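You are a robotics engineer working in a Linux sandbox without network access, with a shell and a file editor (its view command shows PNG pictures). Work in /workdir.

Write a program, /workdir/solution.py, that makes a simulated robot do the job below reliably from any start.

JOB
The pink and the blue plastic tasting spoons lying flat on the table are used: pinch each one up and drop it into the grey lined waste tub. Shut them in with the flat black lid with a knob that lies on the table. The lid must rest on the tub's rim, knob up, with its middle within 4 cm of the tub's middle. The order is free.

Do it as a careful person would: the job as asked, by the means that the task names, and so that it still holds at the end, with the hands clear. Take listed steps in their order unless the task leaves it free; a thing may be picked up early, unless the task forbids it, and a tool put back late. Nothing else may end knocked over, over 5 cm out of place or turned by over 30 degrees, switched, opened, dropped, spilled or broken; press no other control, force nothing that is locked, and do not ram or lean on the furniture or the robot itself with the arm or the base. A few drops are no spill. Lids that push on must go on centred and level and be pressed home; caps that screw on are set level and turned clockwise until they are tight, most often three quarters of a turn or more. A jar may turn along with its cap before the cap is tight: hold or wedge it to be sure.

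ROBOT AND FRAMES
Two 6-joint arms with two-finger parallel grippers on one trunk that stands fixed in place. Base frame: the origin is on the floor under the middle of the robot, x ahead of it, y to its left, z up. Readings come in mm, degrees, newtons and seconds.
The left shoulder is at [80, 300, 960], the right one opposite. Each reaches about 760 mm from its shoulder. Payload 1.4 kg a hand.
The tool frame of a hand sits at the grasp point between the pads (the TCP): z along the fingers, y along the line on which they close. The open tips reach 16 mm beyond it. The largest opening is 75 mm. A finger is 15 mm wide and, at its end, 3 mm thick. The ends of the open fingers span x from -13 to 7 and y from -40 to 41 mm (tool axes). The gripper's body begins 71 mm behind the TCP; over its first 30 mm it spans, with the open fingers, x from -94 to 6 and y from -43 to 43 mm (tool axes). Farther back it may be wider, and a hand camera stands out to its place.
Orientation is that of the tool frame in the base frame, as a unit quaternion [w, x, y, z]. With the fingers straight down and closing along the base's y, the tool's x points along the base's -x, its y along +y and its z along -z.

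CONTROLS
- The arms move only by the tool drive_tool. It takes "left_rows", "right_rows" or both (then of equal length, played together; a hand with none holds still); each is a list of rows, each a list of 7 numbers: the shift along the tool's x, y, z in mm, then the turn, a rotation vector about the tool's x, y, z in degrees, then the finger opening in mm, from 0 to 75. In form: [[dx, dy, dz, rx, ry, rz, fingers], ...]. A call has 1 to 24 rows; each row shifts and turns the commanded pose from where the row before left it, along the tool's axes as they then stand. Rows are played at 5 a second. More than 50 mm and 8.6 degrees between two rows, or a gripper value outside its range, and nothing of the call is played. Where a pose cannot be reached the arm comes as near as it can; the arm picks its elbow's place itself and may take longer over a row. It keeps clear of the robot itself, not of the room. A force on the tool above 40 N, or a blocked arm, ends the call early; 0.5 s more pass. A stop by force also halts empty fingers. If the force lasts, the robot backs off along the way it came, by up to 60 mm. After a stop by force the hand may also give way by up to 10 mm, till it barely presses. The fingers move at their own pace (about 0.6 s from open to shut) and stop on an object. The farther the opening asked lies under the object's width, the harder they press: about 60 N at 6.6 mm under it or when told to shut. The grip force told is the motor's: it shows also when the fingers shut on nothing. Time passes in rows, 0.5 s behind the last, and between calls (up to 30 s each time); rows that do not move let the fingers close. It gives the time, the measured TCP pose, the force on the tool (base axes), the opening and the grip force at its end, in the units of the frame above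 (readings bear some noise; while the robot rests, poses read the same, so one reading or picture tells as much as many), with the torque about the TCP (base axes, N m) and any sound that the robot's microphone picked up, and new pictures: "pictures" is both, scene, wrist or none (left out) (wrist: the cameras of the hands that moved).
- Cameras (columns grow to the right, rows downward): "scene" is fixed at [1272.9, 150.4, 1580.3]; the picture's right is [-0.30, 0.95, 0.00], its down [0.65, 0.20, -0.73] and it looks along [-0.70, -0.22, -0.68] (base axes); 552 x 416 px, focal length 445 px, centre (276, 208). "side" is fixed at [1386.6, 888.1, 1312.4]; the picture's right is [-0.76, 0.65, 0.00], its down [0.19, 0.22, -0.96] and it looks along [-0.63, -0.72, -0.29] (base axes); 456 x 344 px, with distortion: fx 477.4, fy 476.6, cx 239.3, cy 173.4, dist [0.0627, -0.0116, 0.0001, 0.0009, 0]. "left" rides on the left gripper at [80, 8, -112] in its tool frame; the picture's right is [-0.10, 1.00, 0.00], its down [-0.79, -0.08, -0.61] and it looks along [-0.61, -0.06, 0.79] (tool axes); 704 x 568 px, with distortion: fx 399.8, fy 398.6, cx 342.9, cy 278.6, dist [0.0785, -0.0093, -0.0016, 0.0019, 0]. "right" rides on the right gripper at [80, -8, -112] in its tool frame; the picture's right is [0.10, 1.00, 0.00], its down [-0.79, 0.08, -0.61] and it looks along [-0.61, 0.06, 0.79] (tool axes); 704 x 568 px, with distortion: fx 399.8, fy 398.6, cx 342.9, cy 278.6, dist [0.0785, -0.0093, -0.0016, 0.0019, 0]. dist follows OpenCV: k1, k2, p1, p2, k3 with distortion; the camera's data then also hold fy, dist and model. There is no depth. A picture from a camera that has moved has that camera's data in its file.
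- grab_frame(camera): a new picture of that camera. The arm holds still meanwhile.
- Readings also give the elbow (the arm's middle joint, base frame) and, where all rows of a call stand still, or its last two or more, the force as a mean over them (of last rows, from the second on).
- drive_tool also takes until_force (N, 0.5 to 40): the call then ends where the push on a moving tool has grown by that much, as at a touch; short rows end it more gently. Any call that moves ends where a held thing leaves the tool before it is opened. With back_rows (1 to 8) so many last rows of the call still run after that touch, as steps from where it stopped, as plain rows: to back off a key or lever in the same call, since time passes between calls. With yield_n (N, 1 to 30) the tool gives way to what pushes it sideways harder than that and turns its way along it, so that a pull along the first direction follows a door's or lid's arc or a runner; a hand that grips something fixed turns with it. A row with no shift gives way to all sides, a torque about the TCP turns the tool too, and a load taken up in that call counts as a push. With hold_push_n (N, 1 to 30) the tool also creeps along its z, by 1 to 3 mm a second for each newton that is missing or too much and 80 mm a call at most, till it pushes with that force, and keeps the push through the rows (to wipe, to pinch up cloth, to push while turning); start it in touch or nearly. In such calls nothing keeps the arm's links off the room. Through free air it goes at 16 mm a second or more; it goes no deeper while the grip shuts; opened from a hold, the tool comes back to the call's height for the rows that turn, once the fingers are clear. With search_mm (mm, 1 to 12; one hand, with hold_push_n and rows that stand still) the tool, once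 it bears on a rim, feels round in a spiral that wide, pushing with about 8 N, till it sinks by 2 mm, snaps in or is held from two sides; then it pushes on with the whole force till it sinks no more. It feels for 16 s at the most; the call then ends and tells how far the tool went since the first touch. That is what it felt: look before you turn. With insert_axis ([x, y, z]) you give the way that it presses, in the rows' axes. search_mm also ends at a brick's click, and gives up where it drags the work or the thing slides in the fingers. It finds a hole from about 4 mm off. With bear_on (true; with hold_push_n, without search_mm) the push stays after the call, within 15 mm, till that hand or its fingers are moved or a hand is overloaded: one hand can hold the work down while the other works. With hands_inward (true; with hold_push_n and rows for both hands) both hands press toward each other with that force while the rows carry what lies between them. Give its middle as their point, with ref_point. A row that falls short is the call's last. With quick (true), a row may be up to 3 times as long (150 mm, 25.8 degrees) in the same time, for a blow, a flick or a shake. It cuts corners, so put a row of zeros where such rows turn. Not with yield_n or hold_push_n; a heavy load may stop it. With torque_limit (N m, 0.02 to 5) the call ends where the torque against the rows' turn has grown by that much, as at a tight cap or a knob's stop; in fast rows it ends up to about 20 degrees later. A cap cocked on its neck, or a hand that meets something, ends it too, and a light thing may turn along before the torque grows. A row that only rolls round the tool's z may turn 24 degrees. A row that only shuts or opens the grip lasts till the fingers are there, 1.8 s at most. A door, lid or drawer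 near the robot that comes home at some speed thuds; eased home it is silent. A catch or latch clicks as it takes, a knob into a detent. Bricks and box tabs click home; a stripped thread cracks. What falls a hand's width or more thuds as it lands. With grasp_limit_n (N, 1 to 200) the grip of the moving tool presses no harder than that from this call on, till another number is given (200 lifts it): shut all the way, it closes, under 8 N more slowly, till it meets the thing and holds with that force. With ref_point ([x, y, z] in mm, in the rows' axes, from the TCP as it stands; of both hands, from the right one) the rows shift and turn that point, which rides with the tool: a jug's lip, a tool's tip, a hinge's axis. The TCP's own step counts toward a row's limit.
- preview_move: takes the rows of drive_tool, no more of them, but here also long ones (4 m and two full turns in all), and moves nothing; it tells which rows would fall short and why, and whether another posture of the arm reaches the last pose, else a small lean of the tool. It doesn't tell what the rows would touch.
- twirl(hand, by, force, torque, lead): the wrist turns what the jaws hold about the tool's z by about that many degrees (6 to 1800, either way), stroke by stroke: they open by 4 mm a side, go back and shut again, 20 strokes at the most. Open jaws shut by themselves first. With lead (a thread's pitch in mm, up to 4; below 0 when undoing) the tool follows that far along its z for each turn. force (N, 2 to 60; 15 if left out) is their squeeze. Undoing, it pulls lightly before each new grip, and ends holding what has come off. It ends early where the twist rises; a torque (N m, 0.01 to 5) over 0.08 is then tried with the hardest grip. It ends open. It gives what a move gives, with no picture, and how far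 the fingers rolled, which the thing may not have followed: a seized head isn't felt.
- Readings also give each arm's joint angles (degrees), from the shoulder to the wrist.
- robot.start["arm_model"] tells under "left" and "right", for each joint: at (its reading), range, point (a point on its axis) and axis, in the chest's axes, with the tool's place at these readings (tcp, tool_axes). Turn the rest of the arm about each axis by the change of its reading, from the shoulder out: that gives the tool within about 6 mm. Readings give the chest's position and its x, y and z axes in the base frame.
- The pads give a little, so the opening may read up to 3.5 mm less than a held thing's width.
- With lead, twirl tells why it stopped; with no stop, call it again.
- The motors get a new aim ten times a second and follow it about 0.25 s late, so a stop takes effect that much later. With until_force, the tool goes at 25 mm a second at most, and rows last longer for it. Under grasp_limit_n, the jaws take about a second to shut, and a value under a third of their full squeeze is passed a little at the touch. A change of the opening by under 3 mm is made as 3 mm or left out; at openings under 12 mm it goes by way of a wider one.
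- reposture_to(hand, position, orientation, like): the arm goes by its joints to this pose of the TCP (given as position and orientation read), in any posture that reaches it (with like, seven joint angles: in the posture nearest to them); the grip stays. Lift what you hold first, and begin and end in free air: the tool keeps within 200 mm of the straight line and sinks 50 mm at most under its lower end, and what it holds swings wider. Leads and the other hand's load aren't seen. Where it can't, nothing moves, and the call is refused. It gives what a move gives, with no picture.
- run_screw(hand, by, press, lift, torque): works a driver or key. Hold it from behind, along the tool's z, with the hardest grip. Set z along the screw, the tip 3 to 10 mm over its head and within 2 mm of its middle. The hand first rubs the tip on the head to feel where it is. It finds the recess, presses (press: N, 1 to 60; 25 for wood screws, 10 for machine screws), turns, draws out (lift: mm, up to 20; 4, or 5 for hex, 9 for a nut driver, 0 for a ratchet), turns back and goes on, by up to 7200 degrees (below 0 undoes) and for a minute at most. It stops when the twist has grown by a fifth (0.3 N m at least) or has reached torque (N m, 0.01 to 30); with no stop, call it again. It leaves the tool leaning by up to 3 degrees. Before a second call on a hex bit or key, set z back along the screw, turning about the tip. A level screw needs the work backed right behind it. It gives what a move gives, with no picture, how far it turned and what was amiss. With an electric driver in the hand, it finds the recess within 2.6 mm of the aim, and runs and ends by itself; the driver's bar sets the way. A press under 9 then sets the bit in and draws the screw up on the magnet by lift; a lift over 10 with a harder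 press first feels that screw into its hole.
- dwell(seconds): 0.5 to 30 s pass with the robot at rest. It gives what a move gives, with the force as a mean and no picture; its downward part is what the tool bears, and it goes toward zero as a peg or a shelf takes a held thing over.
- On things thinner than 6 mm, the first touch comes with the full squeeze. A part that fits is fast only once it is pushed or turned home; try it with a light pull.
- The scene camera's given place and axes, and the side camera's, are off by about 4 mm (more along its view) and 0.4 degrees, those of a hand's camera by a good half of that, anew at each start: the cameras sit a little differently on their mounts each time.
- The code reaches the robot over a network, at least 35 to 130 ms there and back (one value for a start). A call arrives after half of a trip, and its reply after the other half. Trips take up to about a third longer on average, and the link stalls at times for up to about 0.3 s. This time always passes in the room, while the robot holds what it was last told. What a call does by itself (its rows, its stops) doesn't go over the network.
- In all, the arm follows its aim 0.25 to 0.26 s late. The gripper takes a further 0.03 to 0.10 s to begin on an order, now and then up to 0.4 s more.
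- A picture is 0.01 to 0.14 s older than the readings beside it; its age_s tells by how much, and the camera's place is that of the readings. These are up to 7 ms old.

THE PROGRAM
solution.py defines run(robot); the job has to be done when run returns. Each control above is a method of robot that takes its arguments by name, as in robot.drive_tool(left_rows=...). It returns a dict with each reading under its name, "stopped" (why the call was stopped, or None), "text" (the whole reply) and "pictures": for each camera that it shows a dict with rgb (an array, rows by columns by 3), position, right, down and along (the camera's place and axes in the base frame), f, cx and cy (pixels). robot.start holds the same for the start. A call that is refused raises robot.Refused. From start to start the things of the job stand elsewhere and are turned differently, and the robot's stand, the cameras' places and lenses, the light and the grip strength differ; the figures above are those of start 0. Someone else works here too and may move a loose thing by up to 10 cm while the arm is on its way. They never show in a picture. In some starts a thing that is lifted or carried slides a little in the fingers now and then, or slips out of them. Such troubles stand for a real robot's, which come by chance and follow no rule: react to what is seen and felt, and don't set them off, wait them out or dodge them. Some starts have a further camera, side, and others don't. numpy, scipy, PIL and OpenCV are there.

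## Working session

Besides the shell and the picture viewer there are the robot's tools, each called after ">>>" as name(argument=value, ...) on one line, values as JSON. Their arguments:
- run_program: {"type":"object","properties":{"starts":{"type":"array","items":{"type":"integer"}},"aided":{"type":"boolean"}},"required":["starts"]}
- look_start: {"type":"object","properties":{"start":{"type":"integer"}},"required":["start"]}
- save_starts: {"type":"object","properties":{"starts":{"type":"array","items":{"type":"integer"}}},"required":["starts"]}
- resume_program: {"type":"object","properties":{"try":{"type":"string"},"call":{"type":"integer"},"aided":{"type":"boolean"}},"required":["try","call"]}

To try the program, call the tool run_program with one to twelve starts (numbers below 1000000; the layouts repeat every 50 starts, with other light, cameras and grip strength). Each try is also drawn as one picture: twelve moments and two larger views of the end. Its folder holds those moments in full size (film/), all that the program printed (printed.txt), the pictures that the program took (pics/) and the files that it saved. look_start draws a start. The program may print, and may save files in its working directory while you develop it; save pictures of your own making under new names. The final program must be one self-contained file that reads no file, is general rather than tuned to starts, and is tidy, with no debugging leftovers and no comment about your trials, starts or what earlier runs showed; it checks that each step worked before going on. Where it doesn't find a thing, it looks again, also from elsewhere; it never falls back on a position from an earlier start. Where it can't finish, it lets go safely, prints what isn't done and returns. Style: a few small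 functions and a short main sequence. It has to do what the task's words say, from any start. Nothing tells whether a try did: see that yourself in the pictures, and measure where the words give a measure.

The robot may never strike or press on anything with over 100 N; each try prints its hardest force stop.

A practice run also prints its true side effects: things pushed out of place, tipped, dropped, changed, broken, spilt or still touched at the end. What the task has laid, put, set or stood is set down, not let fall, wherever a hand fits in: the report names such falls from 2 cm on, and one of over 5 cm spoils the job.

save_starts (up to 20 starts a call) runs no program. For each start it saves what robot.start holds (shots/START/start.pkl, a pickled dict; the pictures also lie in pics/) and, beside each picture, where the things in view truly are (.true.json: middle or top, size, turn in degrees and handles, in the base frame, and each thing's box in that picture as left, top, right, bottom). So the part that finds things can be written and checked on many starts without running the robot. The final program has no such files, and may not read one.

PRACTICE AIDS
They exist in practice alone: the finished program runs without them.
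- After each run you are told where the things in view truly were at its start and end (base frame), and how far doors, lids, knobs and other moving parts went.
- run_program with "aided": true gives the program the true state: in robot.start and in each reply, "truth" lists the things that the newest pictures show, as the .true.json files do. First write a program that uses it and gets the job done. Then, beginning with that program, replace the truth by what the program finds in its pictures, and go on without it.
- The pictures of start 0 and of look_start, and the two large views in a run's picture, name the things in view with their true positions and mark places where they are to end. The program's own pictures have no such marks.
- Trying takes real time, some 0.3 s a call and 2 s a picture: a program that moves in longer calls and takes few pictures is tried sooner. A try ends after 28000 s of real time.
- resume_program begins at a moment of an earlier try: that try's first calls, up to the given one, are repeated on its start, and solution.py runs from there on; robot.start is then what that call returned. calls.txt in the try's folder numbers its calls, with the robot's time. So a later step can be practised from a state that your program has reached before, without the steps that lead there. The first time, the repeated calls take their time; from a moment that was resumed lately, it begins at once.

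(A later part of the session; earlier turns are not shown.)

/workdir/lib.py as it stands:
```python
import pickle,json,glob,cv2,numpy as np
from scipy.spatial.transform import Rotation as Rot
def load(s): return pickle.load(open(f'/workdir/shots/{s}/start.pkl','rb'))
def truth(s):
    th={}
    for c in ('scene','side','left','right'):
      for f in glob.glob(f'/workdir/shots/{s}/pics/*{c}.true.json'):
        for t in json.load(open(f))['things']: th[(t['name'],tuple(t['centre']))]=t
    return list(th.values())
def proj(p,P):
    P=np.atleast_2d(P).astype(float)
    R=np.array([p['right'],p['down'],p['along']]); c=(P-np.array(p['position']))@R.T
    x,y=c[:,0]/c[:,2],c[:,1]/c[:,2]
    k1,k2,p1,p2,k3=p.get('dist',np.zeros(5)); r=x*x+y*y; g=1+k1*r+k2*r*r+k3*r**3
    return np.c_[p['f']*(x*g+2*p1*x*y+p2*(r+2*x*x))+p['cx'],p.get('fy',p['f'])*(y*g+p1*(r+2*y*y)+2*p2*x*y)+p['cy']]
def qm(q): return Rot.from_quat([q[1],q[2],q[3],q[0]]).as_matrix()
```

View /workdir/v/a.png

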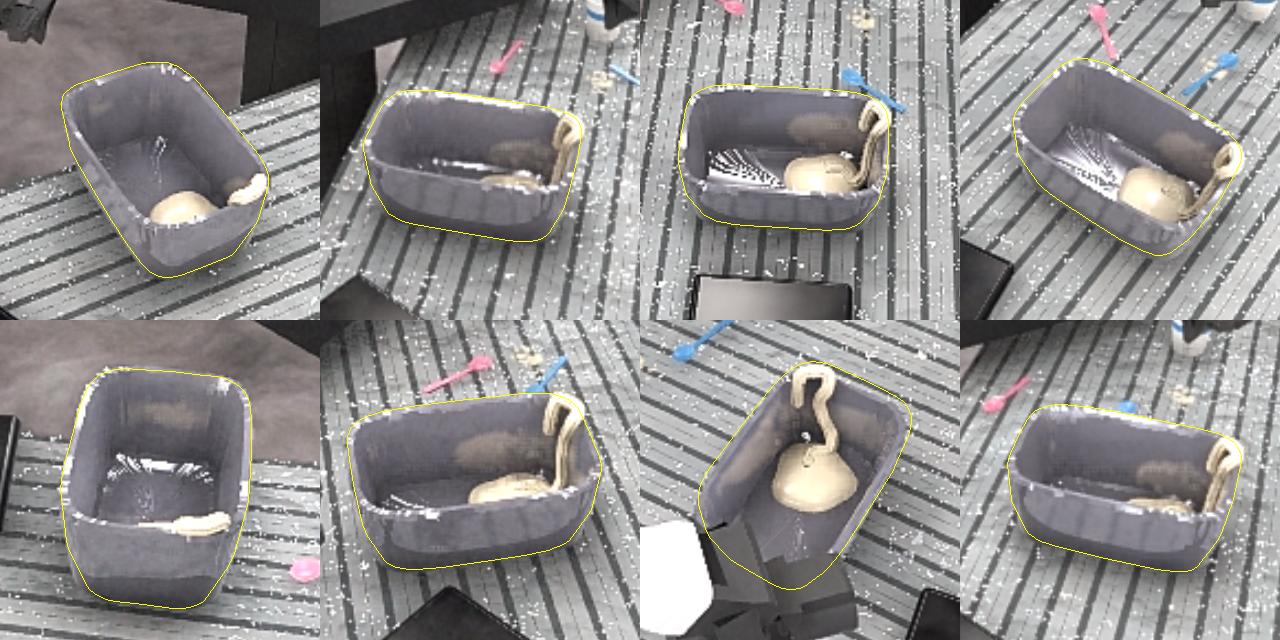

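```bash
cd /workdir; cat > t10.py <<'E'
from lib import *
from vis import *
np.set_printoptions(precision=0,suppress=True,linewidth=220)
t=np.linspace(0,2*np.pi,200);c=np.c_[np.cos(t),np.sin(t)];rim=np.c_[np.sign(c)*np.abs(c)**.44*[125,81],0*t]
G=[]
for s in range(30):
    T=truth(s);t=[t for t in T if 'tub' in t['name']][0];l=[t for t in T if 'lid' in t['name']][0]
    P=((rim-[5,0,0])@turn('Z',t['yaw']).T+t['centre']-l['centre'])@turn('Z',l['yaw'])
    G.append((np.abs(P[:,:2])-[97,145]).max(1).min())
print(np.array(G))
def tri(obs):
    A=np.zeros((3,3));b=np.zeros(3)
    for s,u in obs:
        v=View(load(s)['pictures']['scene']);d=v.on_level(np.array([u],float),0)[0]-v.eye;d/=np.linalg.norm(d);M=np.eye(3)-np.outer(d,d);A+=M;b+=M@v.eye
    return np.linalg.solve(A,b)
print(tri([(22,(803-552,481-416)),(9,(77,191)),(2,(1228-1104,190))]),tri([(22,(804-552,503-416)),(9,(81,205)),(2,(1233-1104,206))]))
E
python3 t10.py
cat > core.py <<'E'
import cv2
import numpy as np
from scipy import ndimage
from scipy.optimize import minimize
from scipy.spatial import cKDTree
from scipy.spatial.transform import Rotation

# Things, in mm. A thing's place is (x, y, z of its foot, yaw).
TABLE = 750.0
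TUB_RINGS = [(107, 62, 0), (122, 78, 50), (127, 83, 103)]
TUB_HEIGHT = 106
LID_HALF = np.array([97.0, 145.0])
LID_HEIGHT = 18
KNOB = np.array([-14.0, 10.0, 34.0])
KNOB_HALF = np.array([13.0, 27.0, 15.0])

# Arms. A hand's pose is (x, y, z, yaw, bank, lean).
SIDES = {"left": 1, "right": -1}
UPPER_ARM, FOREARM, WRIST_LINK, ELBOW_KINK = 264.0, 252.3, 74.0, 13.76
WRIST = np.array([-44.1, 0, -166.3])
TIP = np.array([3.0, 0, 16])
JOINT_MIN = np.array([-110, -60, 24, -84, -84, -114])
JOINT_MAX = np.array([110, 114, 170, 84, 84, 114])
HAND_BALLS = np.array(
    [[86, 0, -120, 22], [50, 0, -118, 10], [15, 0, -116, 10], [-44, 0, -115, 32], [-44, 0, -170, 45]]
    + [[x, y, -72, 18] for x in (-8, -44, -80) for y in (-32, 0, 32)]
    + [[-8, y, -40, 15] for y in (-28, 28)] + [[-3, y, -15, 9] for y in (-23, 23)], float)


class Trouble(Exception):
    pass


# ---------------------------------------------------------------- geometry

def turn(axes, angles):
    return Rotation.from_euler(axes, angles, degrees=True).as_matrix()


def grid(*axes):
    return np.stack(np.meshgrid(*axes, indexing="ij"), -1).reshape(-1, len(axes)).astype(float)


def wrap(angle, period=360):
    return (angle + period / 2) % period - period / 2


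def placed(points, place):
    place = np.asarray(place, float)
    return np.asarray(points) @ np.swapaxes(turn("Z", place[..., 3]), -1, -2) + place[..., None, :3]


def ring(a, b, z):
    t = np.linspace(0, 2 * np.pi, 64, endpoint=False)
    ray = np.c_[np.cos(t), np.sin(t)]
    return np.c_[ray / np.linalg.norm(ray, 4.6, axis=1, keepdims=True) * [a, b], np.full(len(t), z)]


TUB_WALL = np.vstack([ring(*r) for r in TUB_RINGS])


def tool_axes(pose):
    return turn("ZXY", pose[..., 3:] * [1, 1, -1] + [0, 0, 180])


def as_pose(position, axes):
    angles = Rotation.from_matrix(axes).as_euler("ZXY", degrees=True)
    return np.concatenate([position, wrap((angles - [0, 0, 180]) * [1, 1, -1])], -1)


def shifted(pose, tool=(0, 0, 0), up=0):
    moved = np.array(pose, float)
    moved[..., :3] += tool_axes(moved) @ np.asarray(tool, float) + [0, 0, up]
    return moved


# ---------------------------------------------------------------- arms

class Arm:
    def __init__(self, robot, name):
        self.robot, self.name, self.reply, self.opening = robot, name, robot.start, 75
        self.base = np.array([60.0, 300 * SIDES[name], 960])

    def joints(self, poses):
        axes = tool_axes(poses)
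        wrist = poses[:, :3] + axes @ WRIST - self.base
        swing = np.degrees(np.arctan2(wrist[:, 1], wrist[:, 0]))
        pitch, side, roll = Rotation.from_matrix(turn("Z", -swing) @ axes).as_euler("YXZ", degrees=True).T
        out = np.hypot(wrist[:, 0], wrist[:, 1]) - 20
        span = wrist[:, 2] + 1j * out - WRIST_LINK * np.exp(1j * np.radians(pitch))
        bend = np.arccos(np.clip((abs(span) ** 2 - UPPER_ARM ** 2 - FOREARM ** 2) / (2 * UPPER_ARM * FOREARM), -1, 1))
        shoulder = np.angle(span / (UPPER_ARM + FOREARM * np.exp(1j * bend)), deg=True)
        elbow = np.degrees(bend) + ELBOW_KINK
        return np.c_[swing, shoulder, elbow, pitch % 360 - shoulder - elbow, side, roll]

    def slack(self, poses):
        joints = self.joints(poses)
        return np.minimum(joints - JOINT_MIN, JOINT_MAX - joints).min(1)

    def within_reach(self, poses):
        swing, shoulder, elbow, wrist, side, roll = np.clip(self.joints(poses), JOINT_MIN, JOINT_MAX).T
        slopes = np.c_[shoulder, shoulder + elbow - ELBOW_KINK, shoulder + elbow + wrist]
        span = np.exp(1j * np.radians(slopes)) @ [UPPER_ARM, FOREARM, WRIST_LINK]
        flat = (span.imag + 20) * np.exp(1j * np.radians(swing))
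        axes = turn("Z", swing) @ turn("YXZ", np.c_[slopes[:, 2], side, roll])
        return as_pose(self.base + np.c_[flat.real, flat.imag, span.real] - axes @ WRIST, axes)

    @property
    def pose(self):
        axes = Rotation.from_quat(np.roll(self.reply[self.name + "_orientation"], -1)).as_matrix()
        return as_pose(self.reply[self.name + "_position"], axes)

    @property
    def width(self):
        return self.reply[self.name + "_gripper_width"]

    def drive(self, rows, **options):
        rows = [[*map(float, row), self.opening] for row in rows]
        self.reply = self.robot.drive_tool(**{self.name + "_rows": rows}, **options)

    def grip(self, opening):
        self.opening = opening
        self.drive(np.zeros((3, 6)))

    def head_for(self, goal, step=30, **options):
        start = self.pose
        count = int(max(np.linalg.norm((goal - start)[:3]), 5 * np.linalg.norm((goal - start)[3:])) / step) + 1
        path = np.vstack([start, self.within_reach(np.linspace(start, goal, count + 1)[1:])])
        axes = Rotation.from_matrix(tool_axes(path))
        back = axes[:-1].inv()
        rows = np.c_[back.apply(np.diff(path[:, :3], axis=0)), (back * axes[1:]).as_rotvec(degrees=True)]
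        parts = np.maximum(np.linalg.norm(rows[:, :3], axis=1) / 45, np.linalg.norm(rows[:, 3:], axis=1) / 8)
        parts = parts.astype(int) + 1
        self.drive(np.repeat(rows / parts[:, None], parts, 0)[:min(24, 240 // step)], **options)

    def move(self, goal, step=30, near=8):
        goal = np.asarray(goal, float)
        aim = self.within_reach(goal[None])[0]
        miss, stalls = np.inf, 0
        while stalls < 2:
            before, miss = miss, np.abs(np.r_[(aim - self.pose)[:3], 1.5 * wrap((aim - self.pose)[3:])]).max()
            if miss < near:
                return
            stalls += miss > before - 3
            self.head_for(goal, step)
        if miss > 20:
            raise Trouble(f"the {self.name} arm did not get to its goal")

    def touch_down(self, drop):
        self.head_for(shifted(self.pose, up=-drop), 6)
        for _ in range(8):
            height = self.pose[2]
            self.head_for(shifted(self.pose, up=-5), 3)
            if height - self.pose[2] < 1.5:
                return

    def rise(self, height=930):
        if self.pose[2] < height - 15:
            self.move(shifted(self.pose, up=height - self.pose[2]), near=15)

    def go_over(self, goal, height=930):
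        self.rise(height)
        self.move(shifted(goal, up=max(0, height - goal[2])), near=12)

    def park(self):
        side = SIDES[self.name]
        self.go_over(np.array([310, 560 * side, 960, 45 * side, 0, 10.0]))

    def view(self):
        return look(self.robot, self.name)


# ---------------------------------------------------------------- seeing

class View:
    def __init__(self, picture):
        self.eye = np.array(picture["position"], float)
        self.axes = np.array([picture["right"], picture["down"], picture["along"]], float)
        self.focal = np.array([picture["f"], picture.get("fy", picture["f"])])
        self.centre = np.array([picture["cx"], picture["cy"]]) - 0.5
        self.dist = np.array(picture.get("dist", np.zeros(5)), float)
        rgb = picture["rgb"].astype(np.float32)
        table = grid(np.arange(100, 900, 8), np.arange(-600, 600, 8), [TABLE])
        seen = np.stack([self.sample(rgb[..., c], table) for c in range(3)], -1)
        seen = seen[np.isfinite(seen[:, 1])]
        lo, hi = np.percentile(seen[:, 1], [60, 85])
        self.rgb = rgb / np.median(seen[(seen[:, 1] >= lo) & (seen[:, 1] <= hi)], 0)

    def project(self, points):
        local = (points - self.eye) @ self.axes.T
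        x, y = np.moveaxis(local[..., :2] / np.maximum(local[..., 2:], 1), -1, 0).clip(-2, 2)
        k1, k2, p1, p2, _ = self.dist
        r = x * x + y * y
        gain = 1 + k1 * r + k2 * r * r + 2 * p1 * y + 2 * p2 * x
        return np.stack([x * gain + p2 * r, y * gain + p1 * r], -1) * self.focal + self.centre

    def sample(self, image, points):
        pixels = np.moveaxis(self.project(points), -1, 0)[::-1]
        return ndimage.map_coordinates(image, pixels, order=1, cval=np.nan)

    def on_level(self, pixels, height):
        flat = cv2.undistortPoints(((pixels - self.centre) / self.focal)[:, None], np.eye(3), self.dist)[:, 0]
        rays = np.c_[flat, np.ones(len(flat))] @ self.axes
        return self.eye + rays * (height - self.eye[2]) / np.minimum(rays[:, 2:], -1e-3)


def look(robot, camera):
    return View(robot.grab_frame(camera=camera)["pictures"][camera])


def blur(image, sigma):
    return cv2.GaussianBlur(image, (0, 0), sigma)


def spoon_from(points):
    """Place of the spoon that best explains these points of a 1.5 mm raster, and how well (0 to 1)."""
    mean = points.mean(0)
    axis = np.linalg.svd(points - mean, full_matrices=False)[2][0]
    along = (points - mean) @ axis
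    if along.max() > -along.min():
        axis, along = -axis, -along
    length = np.clip(np.ptp(along), 96, 122)
    middle = (along.max() + along.min()) / 2
    x, y = (along - middle) * 108 / length, (points - mean) @ [-axis[1], axis[0], 0]
    bowl = np.hypot((x - 37) / 18, y / 13.5) < 1
    handle = (abs(y) < 5.5) & (abs(x) < 55) & ~bowl
    filled = min(1, bowl.sum() * 2.25 / 550, handle.sum() * 2.25 / 400)
    return np.r_[mean + middle * axis, np.degrees(np.arctan2(axis[1], axis[0]))], filled * np.mean(bowl | handle)


def find_spoons(view, colour):
    r, g, b = np.moveaxis(blur(view.rgb, 0.6), -1, 0)
    tint = np.minimum(r - g, 6 * (b - g) + 0.1) if colour == "pink" else np.minimum(b - r, 3 * (b - g))
    xs, ys = np.arange(100, 850, 1.5), np.arange(-500, 600, 1.5)
    table = grid(xs, ys, [TABLE + 3])
    mask = view.sample(tint / (np.maximum(r, b) + 0.3), table) > (0.14 if colour == "pink" else 0.18)
    labels, count = ndimage.label(ndimage.binary_dilation(mask.reshape(len(xs), len(ys)), iterations=3))
    points, labels = table[mask], labels.ravel()[mask]
    found = [spoon_from(points[labels == k]) for k in range(1, count + 1) if (labels == k).sum() > 50]
    return sorted(found, key=lambda f: -f[1])


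# ---------------------------------------------------------------- planning

def obstacles(tub, clutter):
    wall = np.vstack([ring(*np.add(TUB_RINGS[0], t * np.subtract((130, 84, 112), TUB_RINGS[0]))) for t in np.linspace(0, 1, 10)])
    plate = grid([140], np.arange(-400, 401, 10), [845, 870, 895])
    return cKDTree(np.vstack([placed(wall, tub), plate, clutter]))


def clearance(poses, tree, balls=HAND_BALLS):
    centres = poses[:, None, :3] + balls[:, :3] @ np.swapaxes(tool_axes(poses), 1, 2)
    return (tree.query(centres, distance_upper_bound=120)[0] - balls[:, 3]).min(1)


def camera_height(poses):
    return shifted(poses, HAND_BALLS[0, :3])[:, 2] - HAND_BALLS[0, 3]


def lack(value, wanted):
    return np.maximum(0, 1 - value / wanted) ** 2


def plan_pinch(arm, spoon, tree, yaw_now=None):
    along, flip, skew, bank, lean = grid([-40, -25, -10, 4], [0, 180], np.arange(-30, 31, 10), np.arange(-24, 25, 4), np.arange(-20, 51, 5)).T
    tips = placed(np.c_[along, 0 * along, 0 * along - 3], spoon)
    poses = shifted(np.c_[tips, wrap(spoon[3] + flip + skew), bank, lean], -TIP)
    cost = ((along - 4) / 35) ** 2 + (skew / 15) ** 2 + (bank / 7) ** 2 + ((lean - 5) / 35) ** 2
    if yaw_now is not None:
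        cost += abs(poses[:, 3] - yaw_now) / 60
    slack, free, low = arm.slack(poses), clearance(poses, tree), camera_height(poses) - TABLE
    cost += 6 * lack(slack, 22) + 20 * lack(free, 45) + 10 * lack(low, 35)
    cost += 20 * lack(clearance(shifted(poses, up=50), tree), 35)
    cost[(slack < 0) | (free < 0) | (low < 5)] = np.inf
    return poses[np.argmin(cost)], cost.min()


def plan_drop(arm, tub, tree, spoon_in_hand):
    along, height, yaw, lean = grid(np.arange(-40, 41, 20), np.arange(50, 151, 10), np.arange(-150, 151, 10), np.arange(0, 61, 5)).T
    middles = placed(np.c_[along, 0 * along, height], tub)
    poses = shifted(np.c_[middles, yaw, 0 * yaw, lean], -spoon_in_hand.mean(0))
    spoon = np.c_[spoon_in_hand, np.full(len(spoon_in_hand), 8)]
    at_rim = poses.copy()
    at_rim[:, 2] = TABLE + TUB_HEIGHT
    slack = np.minimum(arm.slack(poses), arm.slack(shifted(at_rim, up=50)))
    cost = height / 50 + (lean / 50) ** 2 + 4 * lack(slack, 15) + 20 * lack(clearance(poses, tree), 45) + 10 * lack(clearance(at_rim, tree, spoon), 60)
    cost[slack < 0] = np.inf
    return poses[np.argmin(cost)], cost.min()
E
cat > dbg.py <<'E'


# ---- development wrapper
import pickle, traceback
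np.set_printoptions(precision=1, suppress=True, linewidth=200)
_run = run
class _Rec:
    def __init__(s, robot):
        s.r, s.start, s.Refused, s.log = robot, robot.start, robot.Refused, [('start', {}, robot.start)]
        s.f = open('trace.txt', 'w')
    def __getattr__(s, n):
        def f(**k):
            r = getattr(s.r, n)(**k); s.log.append((n, k, r))
            line = f"{len(s.log)-1} {n} {k.get('camera','')}"
            for h in ('left', 'right'):
                if h + '_rows' in k and n == 'drive_tool':
                    a = Arm(s, h); a.reply = r
                    ex = [l for l in r['text'].split('\n') if not l.startswith(('left_', 'right_', 'chest', 'time', 'left joints', 'right joints'))]
                    line = f"{len(s.log)-1} t={r['time']:.0f} {h[0]} n={len(k[h+'_rows'])} {a.pose} w={a.width} g={r[h+'_grasp_force']:.0f} F={r[h+'_ft_force']} {ex or ''}"
            s.f.write(line + '\n'); s.f.flush()
            return r
        return f
def run(robot):
    global print
    rec = _Rec(robot)
    import builtins
    def print(*a):
        builtins.print('  #', *a, file=rec.f)
        if isinstance(a[0], str) and a[0][:1].isupper(): builtins.print(*a)
    try: _run(rec)
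    except Exception: print('EXC', traceback.format_exc()[-600:])
    pickle.dump(rec.log, open('log.pkl', 'wb')); rec.f.close()
E
cat > main1.py <<'E'


def true(robot, name):
    return [t for t in robot.grab_frame(camera='scene')['truth'] if name in t['name']]

def run(robot):
    L, R = Arm(robot, 'left'), Arm(robot, 'right')
    L.park(); R.park()
    t = true(robot, 'tub')[0]
    tub = np.r_[placed([[-5, 0, 0]], [*t['centre'][:2], 750, t['yaw']])[0], t['yaw']]
    cups = np.vstack([ring(34, 34, z) + [*c['centre'][:2], 750] for c in true(robot, 'cup') for z in (30, 50, 70)] + [np.zeros((0, 3))])
    tree = obstacles(tub, cups)
    for i, colour in enumerate(('pink', 'blue')):
        t = true(robot, 'spoon')[i]
        spoon = np.r_[t['centre'][:2], 753, t['yaw']]
        print('true', spoon, 'scene', find_spoons(look(robot, 'scene'), colour))
        pose, cost = plan_pinch(L, spoon, tree)
        print('plan', pose, cost)
        L.opening = 40
        L.go_over(shifted(pose, (0, 0, -60)))
        print('high', find_spoons(L.view(), colour))
        for back in (70, 28):
            L.move(shifted(pose, (0, 0, -back)), near=5)
            f = find_spoons(L.view(), colour)
            print('back', back, f)
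            if f and f[0][1] > .6: spoon = f[0][0]
            pose, cost = plan_pinch(L, spoon, tree, pose[3])
            print('plan', pose, cost)
        L.opening = 30
        L.move(shifted(pose, up=14), step=10, near=3)
        L.touch_down(12)
        print('down', find_spoons(L.view(), colour))
        L.grip(0)
        w0 = L.width
        held = (placed([[-48, 0, 0], [0, 0, 0], [48, 0, 0]], spoon) - pose[:3]) @ tool_axes(pose)
        L.view()
        L.move(shifted(L.pose, up=40), step=12)
        L.view()
        print('Pinch', colour, pose, w0, L.width)
        drop, cost = plan_drop(L, tub, tree, held)
        print('drop', drop, cost)
        L.go_over(drop)
        L.move(drop, step=20)
        L.view()
        L.grip(35)
        L.view()
        L.rise()
        L.view()
        L.park()
E
cat core.py main1.py dbg.py > solution.py
```

```text
[128.  32.  87.  57. 160. 120. 117.  22.  83.  64.  29.  58.  79.  58.  48.  67.  46.  94.  51.  48.  59.  64.  55.  14. 147.  77. 106. 132.  83.  36.]
[ 165. -433.  859.] [ 160. -437.  795.]
```

```bash
cd /workdir; sed -i 's/plate = grid(\[140\], np.arange(-400, 401, 10), \[845, 870, 895\])/plate = grid([110, 135, 160], np.arange(-430, 431, 10), [800, 830, 860])/' core.py; cat core.py main1.py dbg.py > solution.py
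```

```text
(no output)
```

>>> run_program(starts=[0,10], aided=true)

```text
start 0: the program ran to its end; ended at 76 s after 74 calls; force stops 0; side effects: none; picture: runs/004_start0/film.png
truly, at the start (base frame, mm): tasting spoon middle [345.0, 124.0, 752.0], turned 44.0 degrees; lined waste tub middle [507.0, -75.0, 810.0], turned 45.0 degrees; tasting spoon middle [477.0, 272.0, 752.0], turned 26.0 degrees; chocolate hopper lid middle [771.0, -293.0, 774.0], turned -23.0 degrees; blue striped paper cup middle [364.0, 350.0, 786.0], turned 105.0 degrees; pink striped paper cup middle [293.0, 421.0, 786.0], turned 55.0 degrees; tasting spoon middle [433.0, 496.0, 752.0], turned -40.0 degrees; paper cup middle [223.0, 491.0, 786.0], turned 5.0 degrees; green striped paper cup middle [301.0, 569.0, 786.0], turned -155.0 degrees; paper cup middle [156.0, 566.0, 786.0], turned -45.0 degrees; small white ice cream cup middle [788.0, 414.0, 804.0], turned -100.0 degrees
truly, at the end (base frame, mm): tasting spoon middle [488.0, -113.0, 756.0], turned -19.0 degrees; lined waste tub middle [507.0, -75.0, 810.0], turned 45.0 degrees; tasting spoon middle [507.0, -104.0, 759.0], turned 4.0 degrees; chocolate hopper lid middle [771.0, -293.0, 774.0], turned -23.0 degrees; green striped paper cup middle [301.0, 569.0, 786.0], turned -155.0 degrees; paper cup middle [223.0, 491.0, 786.0], turned 5.0 degrees; pink striped paper cup middle [293.0, 421.0, 786.0], turned 55.0 degrees; paper cup middle [156.0, 566.0, 786.0], turned -45.0 degrees; tasting spoon middle [433.0, 496.0, 752.0], turned -40.0 degrees; blue striped paper cup middle [364.0, 350.0, 786.0], turned 105.0 degrees
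Pinch pink [346.  118.4 766.2  41.8   0.    5. ] 5.8 5.8
Pinch blue [484.2 275.6 766.2  23.7   0.    5. ] 5.8 5.8

start 10: the program ran to its end; ended at 88 s after 80 calls; force stops 0; side effects: none; picture: runs/004_start10/film.png
truly, at the start (base frame, mm): tasting spoon middle [458.0, 166.0, 752.0], turned -26.0 degrees; lined waste tub middle [493.0, 22.0, 810.0], turned 0.0 degrees; tasting spoon middle [659.0, 195.0, 752.0], turned 108.0 degrees; chocolate hopper lid middle [584.0, -262.0, 774.0], turned -18.0 degrees; blue striped paper cup middle [705.0, 390.0, 786.0], turned 60.0 degrees; sundae bowl middle [490.0, -620.0, 773.0], turned -90.0 degrees; pink striped paper cup middle [705.0, 490.0, 786.0], turned 10.0 degrees; data lead plug middle [778.0, -315.0, 753.0], turned -165.0 degrees; paper cup middle [705.0, 590.0, 786.0], turned -40.0 degrees
truly, at the end (base frame, mm): tasting spoon middle [463.0, -11.0, 756.0], turned -22.0 degrees; lined waste tub middle [493.0, 22.0, 810.0], turned 0.0 degrees; tasting spoon middle [669.0, 196.0, 752.0], turned 111.0 degrees; chocolate hopper lid middle [584.0, -262.0, 774.0], turned -18.0 degrees; sundae bowl middle [490.0, -620.0, 773.0], turned -90.0 degrees; sundae bowl middle [490.0, -755.0, 773.0], turned -90.0 degrees; paper cup middle [705.0, 590.0, 786.0], turned -40.0 degrees; pink striped paper cup middle [705.0, 490.0, 786.0], turned 10.0 degrees
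truly, parts that move: kitchen scale tare button slides from 0 (shut) to 2 (open) mm: -0 at the start, -0 to -0 on the way, -0 at the end
Pinch pink [415.3 187.9 764.2 -26.   -4.   40. ] 8.0 8.0
Pinch blue [641.1 227.8 764.8 -63.9   4.   35. ] 0.0 0.0
```

```bash
cd /workdir; ls runs; cut -c1-210 runs/*4_start0/trace.txt | grep -v grab_frame | head -70
```

```text
003_start0
004_start0
004_start10
1 t=1 l n=2 [397.4 303.7 924.4   0.1   0.5  -0.3] w=74.9 g=0 F=[-3.3, 0.1, -3.2] 
2 t=3 l n=8 [327.8 506.2 958.1  35.6  -0.2   8.5] w=74.9 g=0 F=[3.7, 2.5, 2.8] 
3 t=4 l n=2 [310.  561.  960.   44.7  -0.2  10.1] w=74.9 g=0 F=[-4.7, -3.9, -4.4] 
4 t=5 r n=2 [ 396.4 -301.2  925.3   -0.1    0.3   -0.8] w=74.9 g=0 F=[-5.2, -0.6, -3.0] 
5 t=7 r n=8 [ 324.5 -506.1  956.5  -35.9    0.3    8.3] w=74.9 g=0 F=[-4.1, 3.4, -1.3] 
6 t=8 r n=2 [ 311.8 -559.8  960.6  -44.7    0.3   10.3] w=74.9 g=0 F=[-3.3, 4.7, -2.9] 
  # true [345. 124. 753.  44.] scene [(array([359.5, 128.5, 753. ,  45. ]), np.float64(0.8541666666666666)), (array([ 281.4,  430. ,  753. , -105. ]), np.float64(0.1823604811674226))]
  # plan [349.  127.9 766.2  44.    0.    5. ] 0.0
11 t=11 l n=8 [332.4 329.7 940.6  45.1  -0.3   7.1] w=40.0 g=0 F=[-0.2, 1.1, 0.1] 
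12 t=13 l n=7 [343.6 126.  930.6  43.7  -0.3   5.2] w=40.0 g=0 F=[-6.4, 3.8, -2.2] 
  # high [(array([352.9, 116.5, 753. ,  42. ]), np.float64(0.9251824817518248)), (array([303.6, 422.1, 753. , 178.8]), np.float64(0.23784090909090908))]
14 t=15 l n=4 [348.2 121.3 841.6  43.7  -0.4   5.3] w=40.0 g=0 F=[-0.1, 0.7, 3.0] 
15 t=15 l n=1 [343.9 123.7 834.7  44.1   0.4   5. ] w=40.0 g=0 F=[2.0, -1.3, 1.4] 
  # back 70 [(array([343.8, 114.2, 753. ,  41.9]), np.float64(0.9983660130718954)), (array([ 323.3,  451.3,  753. , -126. ]), np.float64(0.18172681589767017))]
  # plan [347.9 118.  766.2  41.9   0.    5. ] 0.034983795111462254
17 t=17 l n=2 [346.8 117.5 794.6  42.6  -0.4   5.2] w=40.0 g=0 F=[-0.1, 1.1, 2.6] 
  # back 28 [(array([341.8, 114.6, 753. ,  41.8]), np.float64(1.0))]
  # plan [346.  118.4 766.2  41.8   0.    5. ] 0.001091697233169479
19 t=18 l n=2 [345.7 118.  779.9  41.7   0.3   4.9] w=29.9 g=0 F=[-2.5, 1.3, 1.2] 
20 t=20 l n=3 [346.1 117.4 769.2  41.6   0.3   4.9] w=29.9 g=0 F=[-0.7, 1.3, 4.0] 
21 t=21 l n=2 [346.1 117.3 768.7  41.6   0.3   4.9] w=29.9 g=0 F=[-0.1, 0.9, 6.0] 
  # down [(array([340.6, 115.9, 753. ,  42.6]), np.float64(0.9117647058823529))]
23 t=22 l n=3 [351.8 112.8 768.4  41.7  -1.4   5.2] w=5.8 g=60 F=[-0.1, 0.1, 5.2] 
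25 t=24 l n=4 [340.5 119.6 794.2  41.5   1.5   4.1] w=5.8 g=60 F=[0.2, -0.1, -2.4] 
26 t=24 l n=2 [351.1 113.  807.4  41.6  -1.1   5.2] w=5.8 g=60 F=[1.2, 0.1, -2.4] 
  # Pinch pink [346.  118.4 766.2  41.8   0.    5. ] 5.8 5.8
  # drop [485.2 -93.4 893.7  10.    0.   45. ] 4.264239743195204
28 t=27 l n=5 [351.2 112.3 929.6  41.6  -1.3   5.3] w=5.8 g=60 F=[-0.6, 0.8, -2.4] 
29 t=29 l n=8 [473.1 -70.2 942.1  13.9  -1.6  41. ] w=5.8 g=60 F=[-10.3, 12.2, -3.3] 
30 t=30 l n=1 [483.8 -94.  928.1   9.9   0.4  45.1] w=5.8 g=60 F=[-6.2, 9.7, -1.9] 
31 t=31 l n=2 [484.4 -94.2 881.8   9.7   1.3  44.6] w=5.8 g=59 F=[9.3, -12.8, 0.9] 
32 t=32 l n=1 [484.2 -91.1 896.   10.    0.1  45.1] w=5.8 g=60 F=[7.4, -11.6, 0.9] 
34 t=33 l n=3 [484.1 -91.4 894.4  10.    0.1  45.2] w=34.6 g=0 F=[3.2, -6.8, 0.8] 
36 t=34 l n=2 [484.5 -91.8 946.8   9.8  -1.6  46.1] w=34.6 g=0 F=[-8.9, 11.8, -3.2] 
37 t=35 l n=1 [484.5 -92.1 925.9  10.    0.5  44.8] w=34.6 g=0 F=[-3.1, 5.2, -1.4] 
39 t=37 l n=8 [423.3 133.7 934.4  22.6   1.1  32.7] w=34.6 g=0 F=[4.0, -3.9, 1.4] 
40 t=39 l n=8 [364.  362.  945.5  34.4   0.6  20.6] w=34.6 g=0 F=[2.5, -0.7, -0.8] 
41 t=41 l n=7 [309.6 559.1 963.1  44.8  -0.3  10.2] w=34.6 g=0 F=[-4.5, -6.2, -3.2] 
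  # true [477. 272. 753.  26.] scene [(array([489. , 275.2, 753. ,  26.5]), np.float64(0.9363636363636364)), (array([ 355.8,  356.9,  753. , -103. ]), np.float64(0.16404909630428918))]
  # plan [482.  274.5 766.2  26.    0.    5. ] 0.0
44 t=44 l n=8 [419.1 370.4 942.2  32.3  -0.5   6.8] w=39.6 g=0 F=[-9.3, -2.2, -2.6] 
45 t=46 l n=4 [480.5 274.1 931.5  26.1  -0.3   4.9] w=39.6 g=0 F=[-11.6, 0.9, -3.7] 
  # high [(array([488.7, 271. , 753. ,  23.7]), np.float64(0.9792387543252595))]
47 t=47 l n=4 [478.4 270.  838.9  25.9  -0.    5.3] w=39.6 g=0 F=[0.7, 1.3, 1.1] 
  # back 70 [(array([481. , 271. , 753. ,  23.8]), np.float64(1.0))]
  # plan [486.1 273.3 766.2  23.8   0.    5. ] 0.036120606644487435
49 t=49 l n=2 [482.4 272.2 792.8  24.2   0.4   4.9] w=39.6 g=0 F=[0.7, -0.3, 1.5] 
  # back 28 [(array([479.1, 273.4, 753. ,  23.7]), np.float64(1.0))]
  # plan [484.2 275.6 766.2  23.7   0.    5. ] 0.002485004220257281
51 t=50 l n=2 [484.9 274.3 781.1  23.3   0.1   5.4] w=29.5 g=0 F=[-0.3, -0.6, 0.9] 
52 t=51 l n=3 [484.3 275.2 769.   23.3   0.1   5.4] w=29.5 g=0 F=[-0.8, -0.5, 2.3] 
53 t=52 l n=2 [484.8 275.1 766.8  23.3   0.    5.5] w=29.5 g=0 F=[-1.6, -0.5, 4.5] 
54 t=53 l n=2 [484.8 275.1 766.4  23.3   0.    5.5] w=29.5 g=0 F=[-1.6, -0.5, 6.4] 
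  # down [(array([476.8, 274.8, 753. ,  23.9]), np.float64(0.9929453262786596))]
56 t=55 l n=3 [488.3 270.7 766.3  23.3  -1.6   5.5] w=5.8 g=60 F=[-3.6, -0.9, 3.9] 
58 t=56 l n=4 [477.9 272.3 783.5  23.3   0.    3.3] w=5.8 g=60 F=[-0.4, 0.3, -2.6] 
59 t=57 l n=3 [489.2 272.2 806.7  23.2  -1.    5.9] w=5.8 g=60 F=[-1.4, -0.3, -1.6] 
  # Pinch blue [484.2 275.6 766.2  23.7   0.    5. ] 5.8 5.8
  # drop [485.2 -93.4 893.7  10.    0.   45. ] 4.264239743195206
61 t=60 l n=5 [488.8 270.9 932.8  23.1  -1.    6.2] w=5.8 g=60 F=[-8.4, 1.4, -3.5] 
62 t=62 l n=8 [485.9  49.2 939.8  15.1  -0.9  30.5] w=5.8 g=60 F=[-9.0, 7.3, -3.0] 
63 t=64 l n=5 [490.7 -94.3 934.3  10.   -1.3  45.5] w=5.8 g=60 F=[-6.2, 9.8, -1.2] 
64 t=65 l n=3 [483.6 -90.  878.1   9.9   2.2  43.8] w=5.8 g=60 F=[8.0, -9.3, 1.6] 
65 t=65 l n=1 [484.8 -91.7 891.6   9.9   0.5  44.9] w=5.8 g=60 F=[0.7, -1.7, -0.4] 
67 t=67 l n=3 [485.1 -91.7 892.1  10.    0.5  45. ] w=34.6 g=0 F=[2.4, -2.3, -1.2] 
69 t=68 l n=2 [484.9 -93.7 945.3   9.8  -1.3  46.1] w=34.6 g=0 F=[-7.1, 9.4, -2.5] 
70 t=69 l n=1 [483.2 -91.5 928.1  10.3   0.6  44.7] w=34.6 g=0 F=[-6.9, 9.4, -1.5] 
72 t=71 l n=8 [423.5 131.7 935.2  22.5   1.6  32.5] w=34.6 g=0 F=[-0.7, -0.6, -1.3] 
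73 t=74 l n=8 [363.6 361.8 946.4  34.4   0.5  20.7] w=34.6 g=0 F=[0.5, -0.4, -0.6] 
74 t=76 l n=7 [306.6 558.9 960.1  45.3  -0.3  10.3] w=34.6 g=0 F=[-4.1, -4.9, -2.9] 
```

```bash
cd /workdir; cut -c1-170 runs/*4_start10/trace.txt | grep -v grab_frame | sed -n '/true \[659/,/Pinch/p'
cat > pics.py <<'E'
import pickle,sys,cv2,numpy as np,glob
run=sorted(glob.glob(f'/workdir/runs/*{sys.argv[1]}'))[-1];L=pickle.load(open(run+'/log.pkl','rb'))
if len(sys.argv)==2: print(run,[(i,*r['pictures']) for i,(n,k,r) in enumerate(L) if r.get('pictures')]);sys.exit()
ims=[]
for a in sys.argv[2:]:
    p=list(L[int(a)][2]['pictures'].values())[0];im=cv2.resize(p['rgb'][...,::-1],(480,380),interpolation=cv2.INTER_AREA);cv2.putText(im,a,(5,20),0,.6,(0,255,255),2);ims.append(im)
n=min(3,len(ims)) if len(ims)!=4 else 2
while len(ims)%n: ims.append(ims[0]*0)
cv2.imwrite('/workdir/v/a.png',np.vstack([np.hstack(ims[i:i+n]) for i in range(0,len(ims),n)]))
E
python3 pics.py start10
```

```text
  # true [659. 195. 753. 108.] scene [(array([658. , 192.2, 753. , 108.8]), np.float64(0.9778434268833087))]
  # plan [653.1 205.4 764.2 -62.    4.   40. ] 2.1227021238356207
46 t=50 l n=8 [444.2 426.4 948.9   0.2   1.5  22.6] w=40.3 g=0 F=[-5.8, -2.3, -2.1] 
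47 t=52 l n=8 [579.5 288.6 936.  -44.9   3.5  35.3] w=40.3 g=0 F=[-10.9, 0.1, -2.7] 
48 t=53 l n=3 [628.3 239.3 917.5 -62.    2.1  38.9] w=40.3 g=0 F=[-5.7, 0.1, -0.3] 
  # high []
50 t=55 l n=4 [636.5 240.  829.4 -62.1   6.2  41.2] w=40.3 g=0 F=[-6.8, -1.0, -0.4] 
51 t=56 l n=1 [622.9 241.5 808.9 -62.5   2.4  39.1] w=40.3 g=0 F=[-8.8, -0.5, -0.4] 
52 t=57 l n=1 [627.7 243.4 810.6 -62.1   3.3  39.5] w=40.3 g=0 F=[-1.9, -0.4, -1.5] 
53 t=58 l n=1 [627.7 243.3 813.8 -61.9   4.   40.1] w=40.3 g=0 F=[4.7, 0.0, -1.4] 
  # back 70 [(array([645.4, 218.2, 753. , 106.9]), np.float64(0.8310999789074035)), (array([ 620.2, -231.5,  753. ,  -84.2]), np.float64(0.03681818181818182))]
  # plan [640.3 227.6 764.8 -63.1   4.   35. ] 1.5368273466939957
55 t=59 l n=1 [639.6 245.2 810.  -62.5   5.4  36.5] w=40.3 g=0 F=[-4.9, 0.7, 0.5] 
56 t=60 l n=1 [628.2 239.7 783.8 -63.2   3.5  34.6] w=40.3 g=0 F=[-5.9, 0.8, 1.1] 
  # back 28 [(array([646. , 218.4, 753. , 106.1]), np.float64(0.7405049261083744))]
  # plan [641.1 227.8 764.8 -63.9   4.   35. ] 1.6083390748136501
58 t=61 l n=2 [644.3 228.2 781.2 -64.    5.1  35.1] w=30.0 g=0 F=[10.7, -0.2, 1.4] 
59 t=62 l n=1 [640.  228.1 775.9 -64.1   3.7  34.4] w=30.0 g=0 F=[-12.3, 0.3, 1.0] 
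60 t=64 l n=3 [638.5 227.3 765.4 -64.3   3.7  34.3] w=30.0 g=0 F=[-9.8, 0.2, 1.9] 
61 t=65 l n=2 [638.  227.9 759.  -64.2   3.3  34.2] w=30.0 g=0 F=[-4.5, 0.3, 1.3] 
62 t=66 l n=2 [640.8 227.8 759.1 -64.1   4.1  34.6] w=30.0 g=0 F=[-2.4, 0.7, 1.8] 
  # down [(array([648.7, 226.6, 753. , 106.3]), np.float64(0.5115301268498943))]
64 t=67 l n=3 [644.9 227.4 759.8 -64.2   4.9  35.2] w=0.0 g=41 F=[-3.0, 0.3, 1.6] 
66 t=69 l n=4 [636.  227.7 775.5 -64.3   2.2  33.7] w=0.0 g=41 F=[9.2, -0.3, -2.9] 
67 t=70 l n=3 [643.7 227.5 798.1 -64.1   4.6  35.2] w=0.0 g=40 F=[1.3, 0.0, -1.5] 
  # Pinch blue [641.1 227.8 764.8 -63.9   4.   35. ] 0.0 0.0
/workdir/runs/004_start10 [(0, 'scene', 'right', 'left', 'side'), (7, 'scene'), (8, 'scene'), (9, 'scene'), (10, 'scene'), (13, 'left'), (15, 'left'), (17, 'left'), (26, 'left'), (28, 'left'), (31, 'left'), (35, 'left'), (37, 'left'), (40, 'left'), (44, 'scene'), (45, 'scene'), (49, 'left'), (54, 'left'), (57, 'left'), (63, 'left'), (65, 'left'), (68, 'left'), (73, 'left'), (75, 'left'), (77, 'left')]
```

```bash
cd /workdir; python3 pics.py start10 26 31 37 57 63 65
```

```text
(no output)
```

View /workdir/v/a.png

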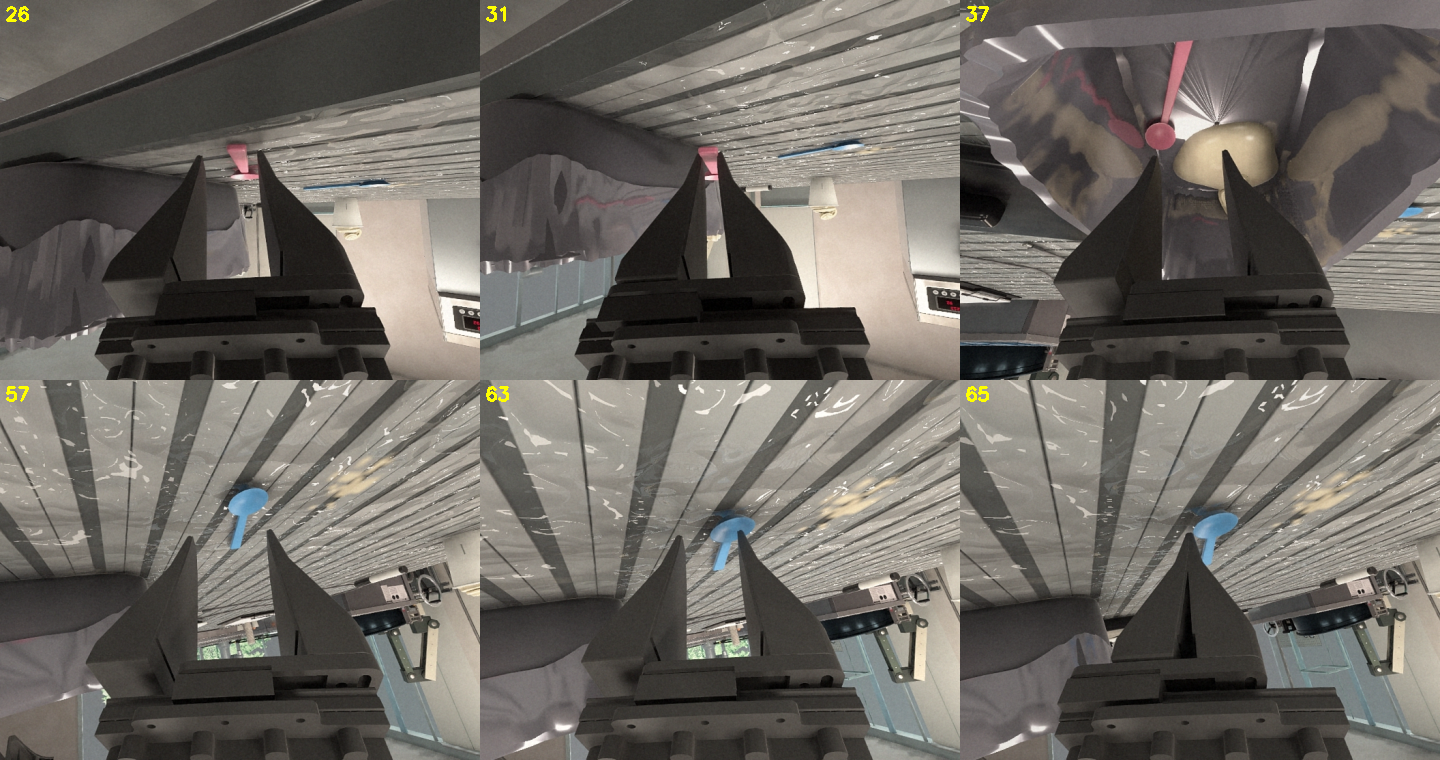

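```bash
cd /workdir; python3 - <<'E'
s=open('core.py').read()
a=s.index('    def head_for');b=s.index('    def move(')
s=s[:a]+'''    def head_for(self, goal, step=30):
        start = self.pose
        count = int(max(np.linalg.norm((goal - start)[:3]), 6 * np.linalg.norm((goal - start)[3:])) / step) + 3
        eased = np.sin(np.linspace(0, np.pi / 2, count + 1)[1:, None]) ** 2
        path = np.vstack([start, self.within_reach(start + eased * (goal - start))])
        axes = Rotation.from_matrix(tool_axes(path))
        back = axes[:-1].inv()
        rows = np.c_[back.apply(np.diff(path[:, :3], axis=0)), (back * axes[1:]).as_rotvec(degrees=True)]
        parts = np.maximum(np.linalg.norm(rows[:, :3], axis=1) / 48, np.linalg.norm(rows[:, 3:], axis=1) / 8)
        parts = parts.astype(int) + 1
        self.drive(np.repeat(rows / parts[:, None], parts, 0)[:24])

'''+s[b:]
s+='''

def knob_grips(lids, quarter, lean):
    spots = placed([[-12, 5, 33]], lids)[:, 0]
    return shifted(np.c_[spots, wrap(lids[:, 3] + 90 * quarter), 0 * lean, lean], (0, 0, -6))


def plan_lid(arm, lid, tub):
    quarter, lean, swivel = grid(range(4), np.arange(0, 53, 4), np.arange(-180, 181, 5)).T
    swivel += wrap(tub[3] + 90 - lid[3], 5)
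    askew = abs(wrap(lid[3] + swivel - tub[3] - 90, 180))
    starts = np.tile(lid, (len(lean), 1))
    ends = np.c_[np.tile(tub[:3] + [0, 0, TUB_HEIGHT], (len(lean), 1)), lid[3] + swivel]
    picks, puts = knob_grips(starts, quarter, lean), knob_grips(ends, quarter, lean)
    puts[:, 3] = picks[:, 3] + swivel
    way = np.linspace(picks, puts, 4)[1:]
    way[..., 2] = puts[:, 2] + 50
    slack = np.min([arm.slack(p) for p in (picks, shifted(picks, up=40), puts, *way)], 0)
    cost = askew / 10 + 3 * (askew > 1) + (lean / 36) ** 4 + (quarter % 2 == 0) + abs(swivel) / 180 + 3 * lack(slack, 15)
    cost[slack < 0] = np.inf
    best = np.argmin(cost)
    return cost[best], picks[best], puts[best]
'''
open('core.py','w').write(s)
E
cat > t11.py <<'E'
from lib import *
from core import *
np.set_printoptions(precision=0,suppress=True,linewidth=220)
class Rb: pass
for s in range(30):
    T=truth(s);t=[t for t in T if 'tub' in t['name']][0];l=[t for t in T if 'lid' in t['name']][0]
    rb=Rb();rb.start=load(s);R=Arm(rb,'right')
    tub = np.r_[placed([[-5, 0, 0]], [*t['centre'][:2], 750, t['yaw']])[0], t['yaw']];lid=np.r_[l['centre'][:2],750,l['yaw']]
    c,a,b=plan_lid(R,lid,tub)
    print(s,'%.1f'%c,a,b,'wide' if abs(wrap(a[3]-lid[3],180))<5 else '', 'askew %.0f'%wrap(lid[3]+b[3]-a[3]-tub[3]-90,180),R.slack(np.array([a,b])))
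E
python3 t11.py
```

```text
0 inf [ 762. -284.  789.  -23.    0.    0.] [ 512.  -88.  895. -205.    0.    0.] wide askew 20 [-10. -12.]
1 0.2 [ 462. -267.  789.  -23.    0.   20.] [455. -10. 895.   0.   0.  20.]  askew 0 [62. 26.]
2 0.4 [ 469. -343.  788.  -38.    0.   24.] [424.  30. 894.   0.   0.  24.]  askew 0 [62. 30.]
3 1.0 [ 449. -259.  788.   63.    0.   32.] [439.  72. 894.   0.   0.  32.]  askew 0 [54. 33.]
4 2.4 [ 656. -222.  787.   23.    0.   44.] [522. 115. 893.  45.   0.  44.]  askew 0 [48. 30.]
5 1.6 [ 679. -260.  788.   32.    0.   40.] [496.  -8. 894.  45.   0.  40.]  askew 0 [22. 64.]
6 1.2 [ 630. -262.  788.  -47.    0.   32.] [474.  82. 894.  45.   0.  32.]  askew 0 [19. 32.]
7 inf [ 731. -194.  789.   51.    0.    0.] [ 560.  -19.  895. -130.    0.    0.] wide askew -85 [-10. -44.]
8 2.1 [ 699. -276.  788.   16.    0.   40.] [491. -34. 894.  45.   0.  40.]  askew 0 [15. 66.]
9 inf [ 742. -238.  789.   45.    0.    0.] [ 563.  -21.  895. -135.    0.    0.] wide askew -90 [-10. -49.]
10 1.0 [ 573. -257.  788.   72.    0.   32.] [490.  34. 894.   0.   0.  32.]  askew 0 [36. 31.]
11 4.8 [ 657. -204.  787.  -47.    0.   48.] [538.  46. 893.  45.   0.  48.]  askew 0 [12. 52.]
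12 inf [ 785. -180.  789. -126.    0.    0.] [ 600.  110.  895. -305.    0.    0.] wide askew -80 [-19. -10.]
13 10.7 [ 741. -255.  787.  -14.    0.   52.] [536. -11. 893. -30.   0.  52.] wide askew 15 [11. 28.]
14 inf [ 774. -224.  789. -100.    0.    0.] [ 519.  -36.  895. -280.    0.    0.] wide askew -55 [-10. -10.]
15 inf [ 755. -176.  789. -147.    0.    0.] [ 441.  -17.  895. -325.    0.    0.] wide askew 80 [-42. -12.]
16 1.7 [ 692. -238.  788.   15.    0.   40.] [551. -11. 894.  45.   0.  40.]  askew 0 [21. 45.]
17 10.2 [ 740. -329.  787.  -19.    0.   52.] [548. -16. 893. -30.   0.  52.] wide askew 15 [14. 25.]
18 0.2 [ 440. -331.  789.   35.    0.   16.] [406. -23. 895.   0.   0.  16.]  askew 0 [57. 28.]
19 3.5 [ 694. -168.  787.  -16.    0.   48.] [439.  -2. 893.  45.   0.  48.]  askew 0 [22. 58.]
20 2.7 [ 668. -235.  787.  -39.    0.   44.] [465.  -4. 893.  45.   0.  44.]  askew 0 [19. 69.]
21 4.3 [ 735. -269.  787.    6.    0.   48.] [591.  -2. 893.  45.   0.  48.]  askew 0 [11. 42.]
22 1.1 [ 628. -163.  788.   35.    0.   36.] [523.  59. 894.  45.   0.  36.]  askew 0 [39. 29.]
23 0.9 [ 640. -198.  788.   -8.    0.   32.] [462.  16. 894.  45.   0.  32.]  askew 0 [29. 51.]
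24 inf [ 744. -271.  789.  -81.    0.    0.] [ 629.   54.  895. -260.    0.    0.] wide askew -35 [-10. -10.]
25 inf [ 729. -352.  789.   52.    0.    0.] [ 592.  -44.  895. -130.    0.    0.] wide askew -85 [-10. -40.]
26 4.1 [ 548. -238.  787.  -79.    0.   44.] [479. 112. 893.   0.   0.  44.]  askew 0 [16. 23.]
27 1.7 [ 679. -261.  788.   22.    0.   40.] [552.  47. 894.  45.   0.  40.]  askew 0 [28. 30.]
28 14.4 [ 679. -202.  787.   32.    0.   52.] [557. 108. 893.  15.   0.  52.] wide askew 60 [45. 27.]
29 2.7 [ 649. -199.  787.  -42.    0.   44.] [481. -21. 893.  45.   0.  44.]  askew 0 [20. 71.]
```

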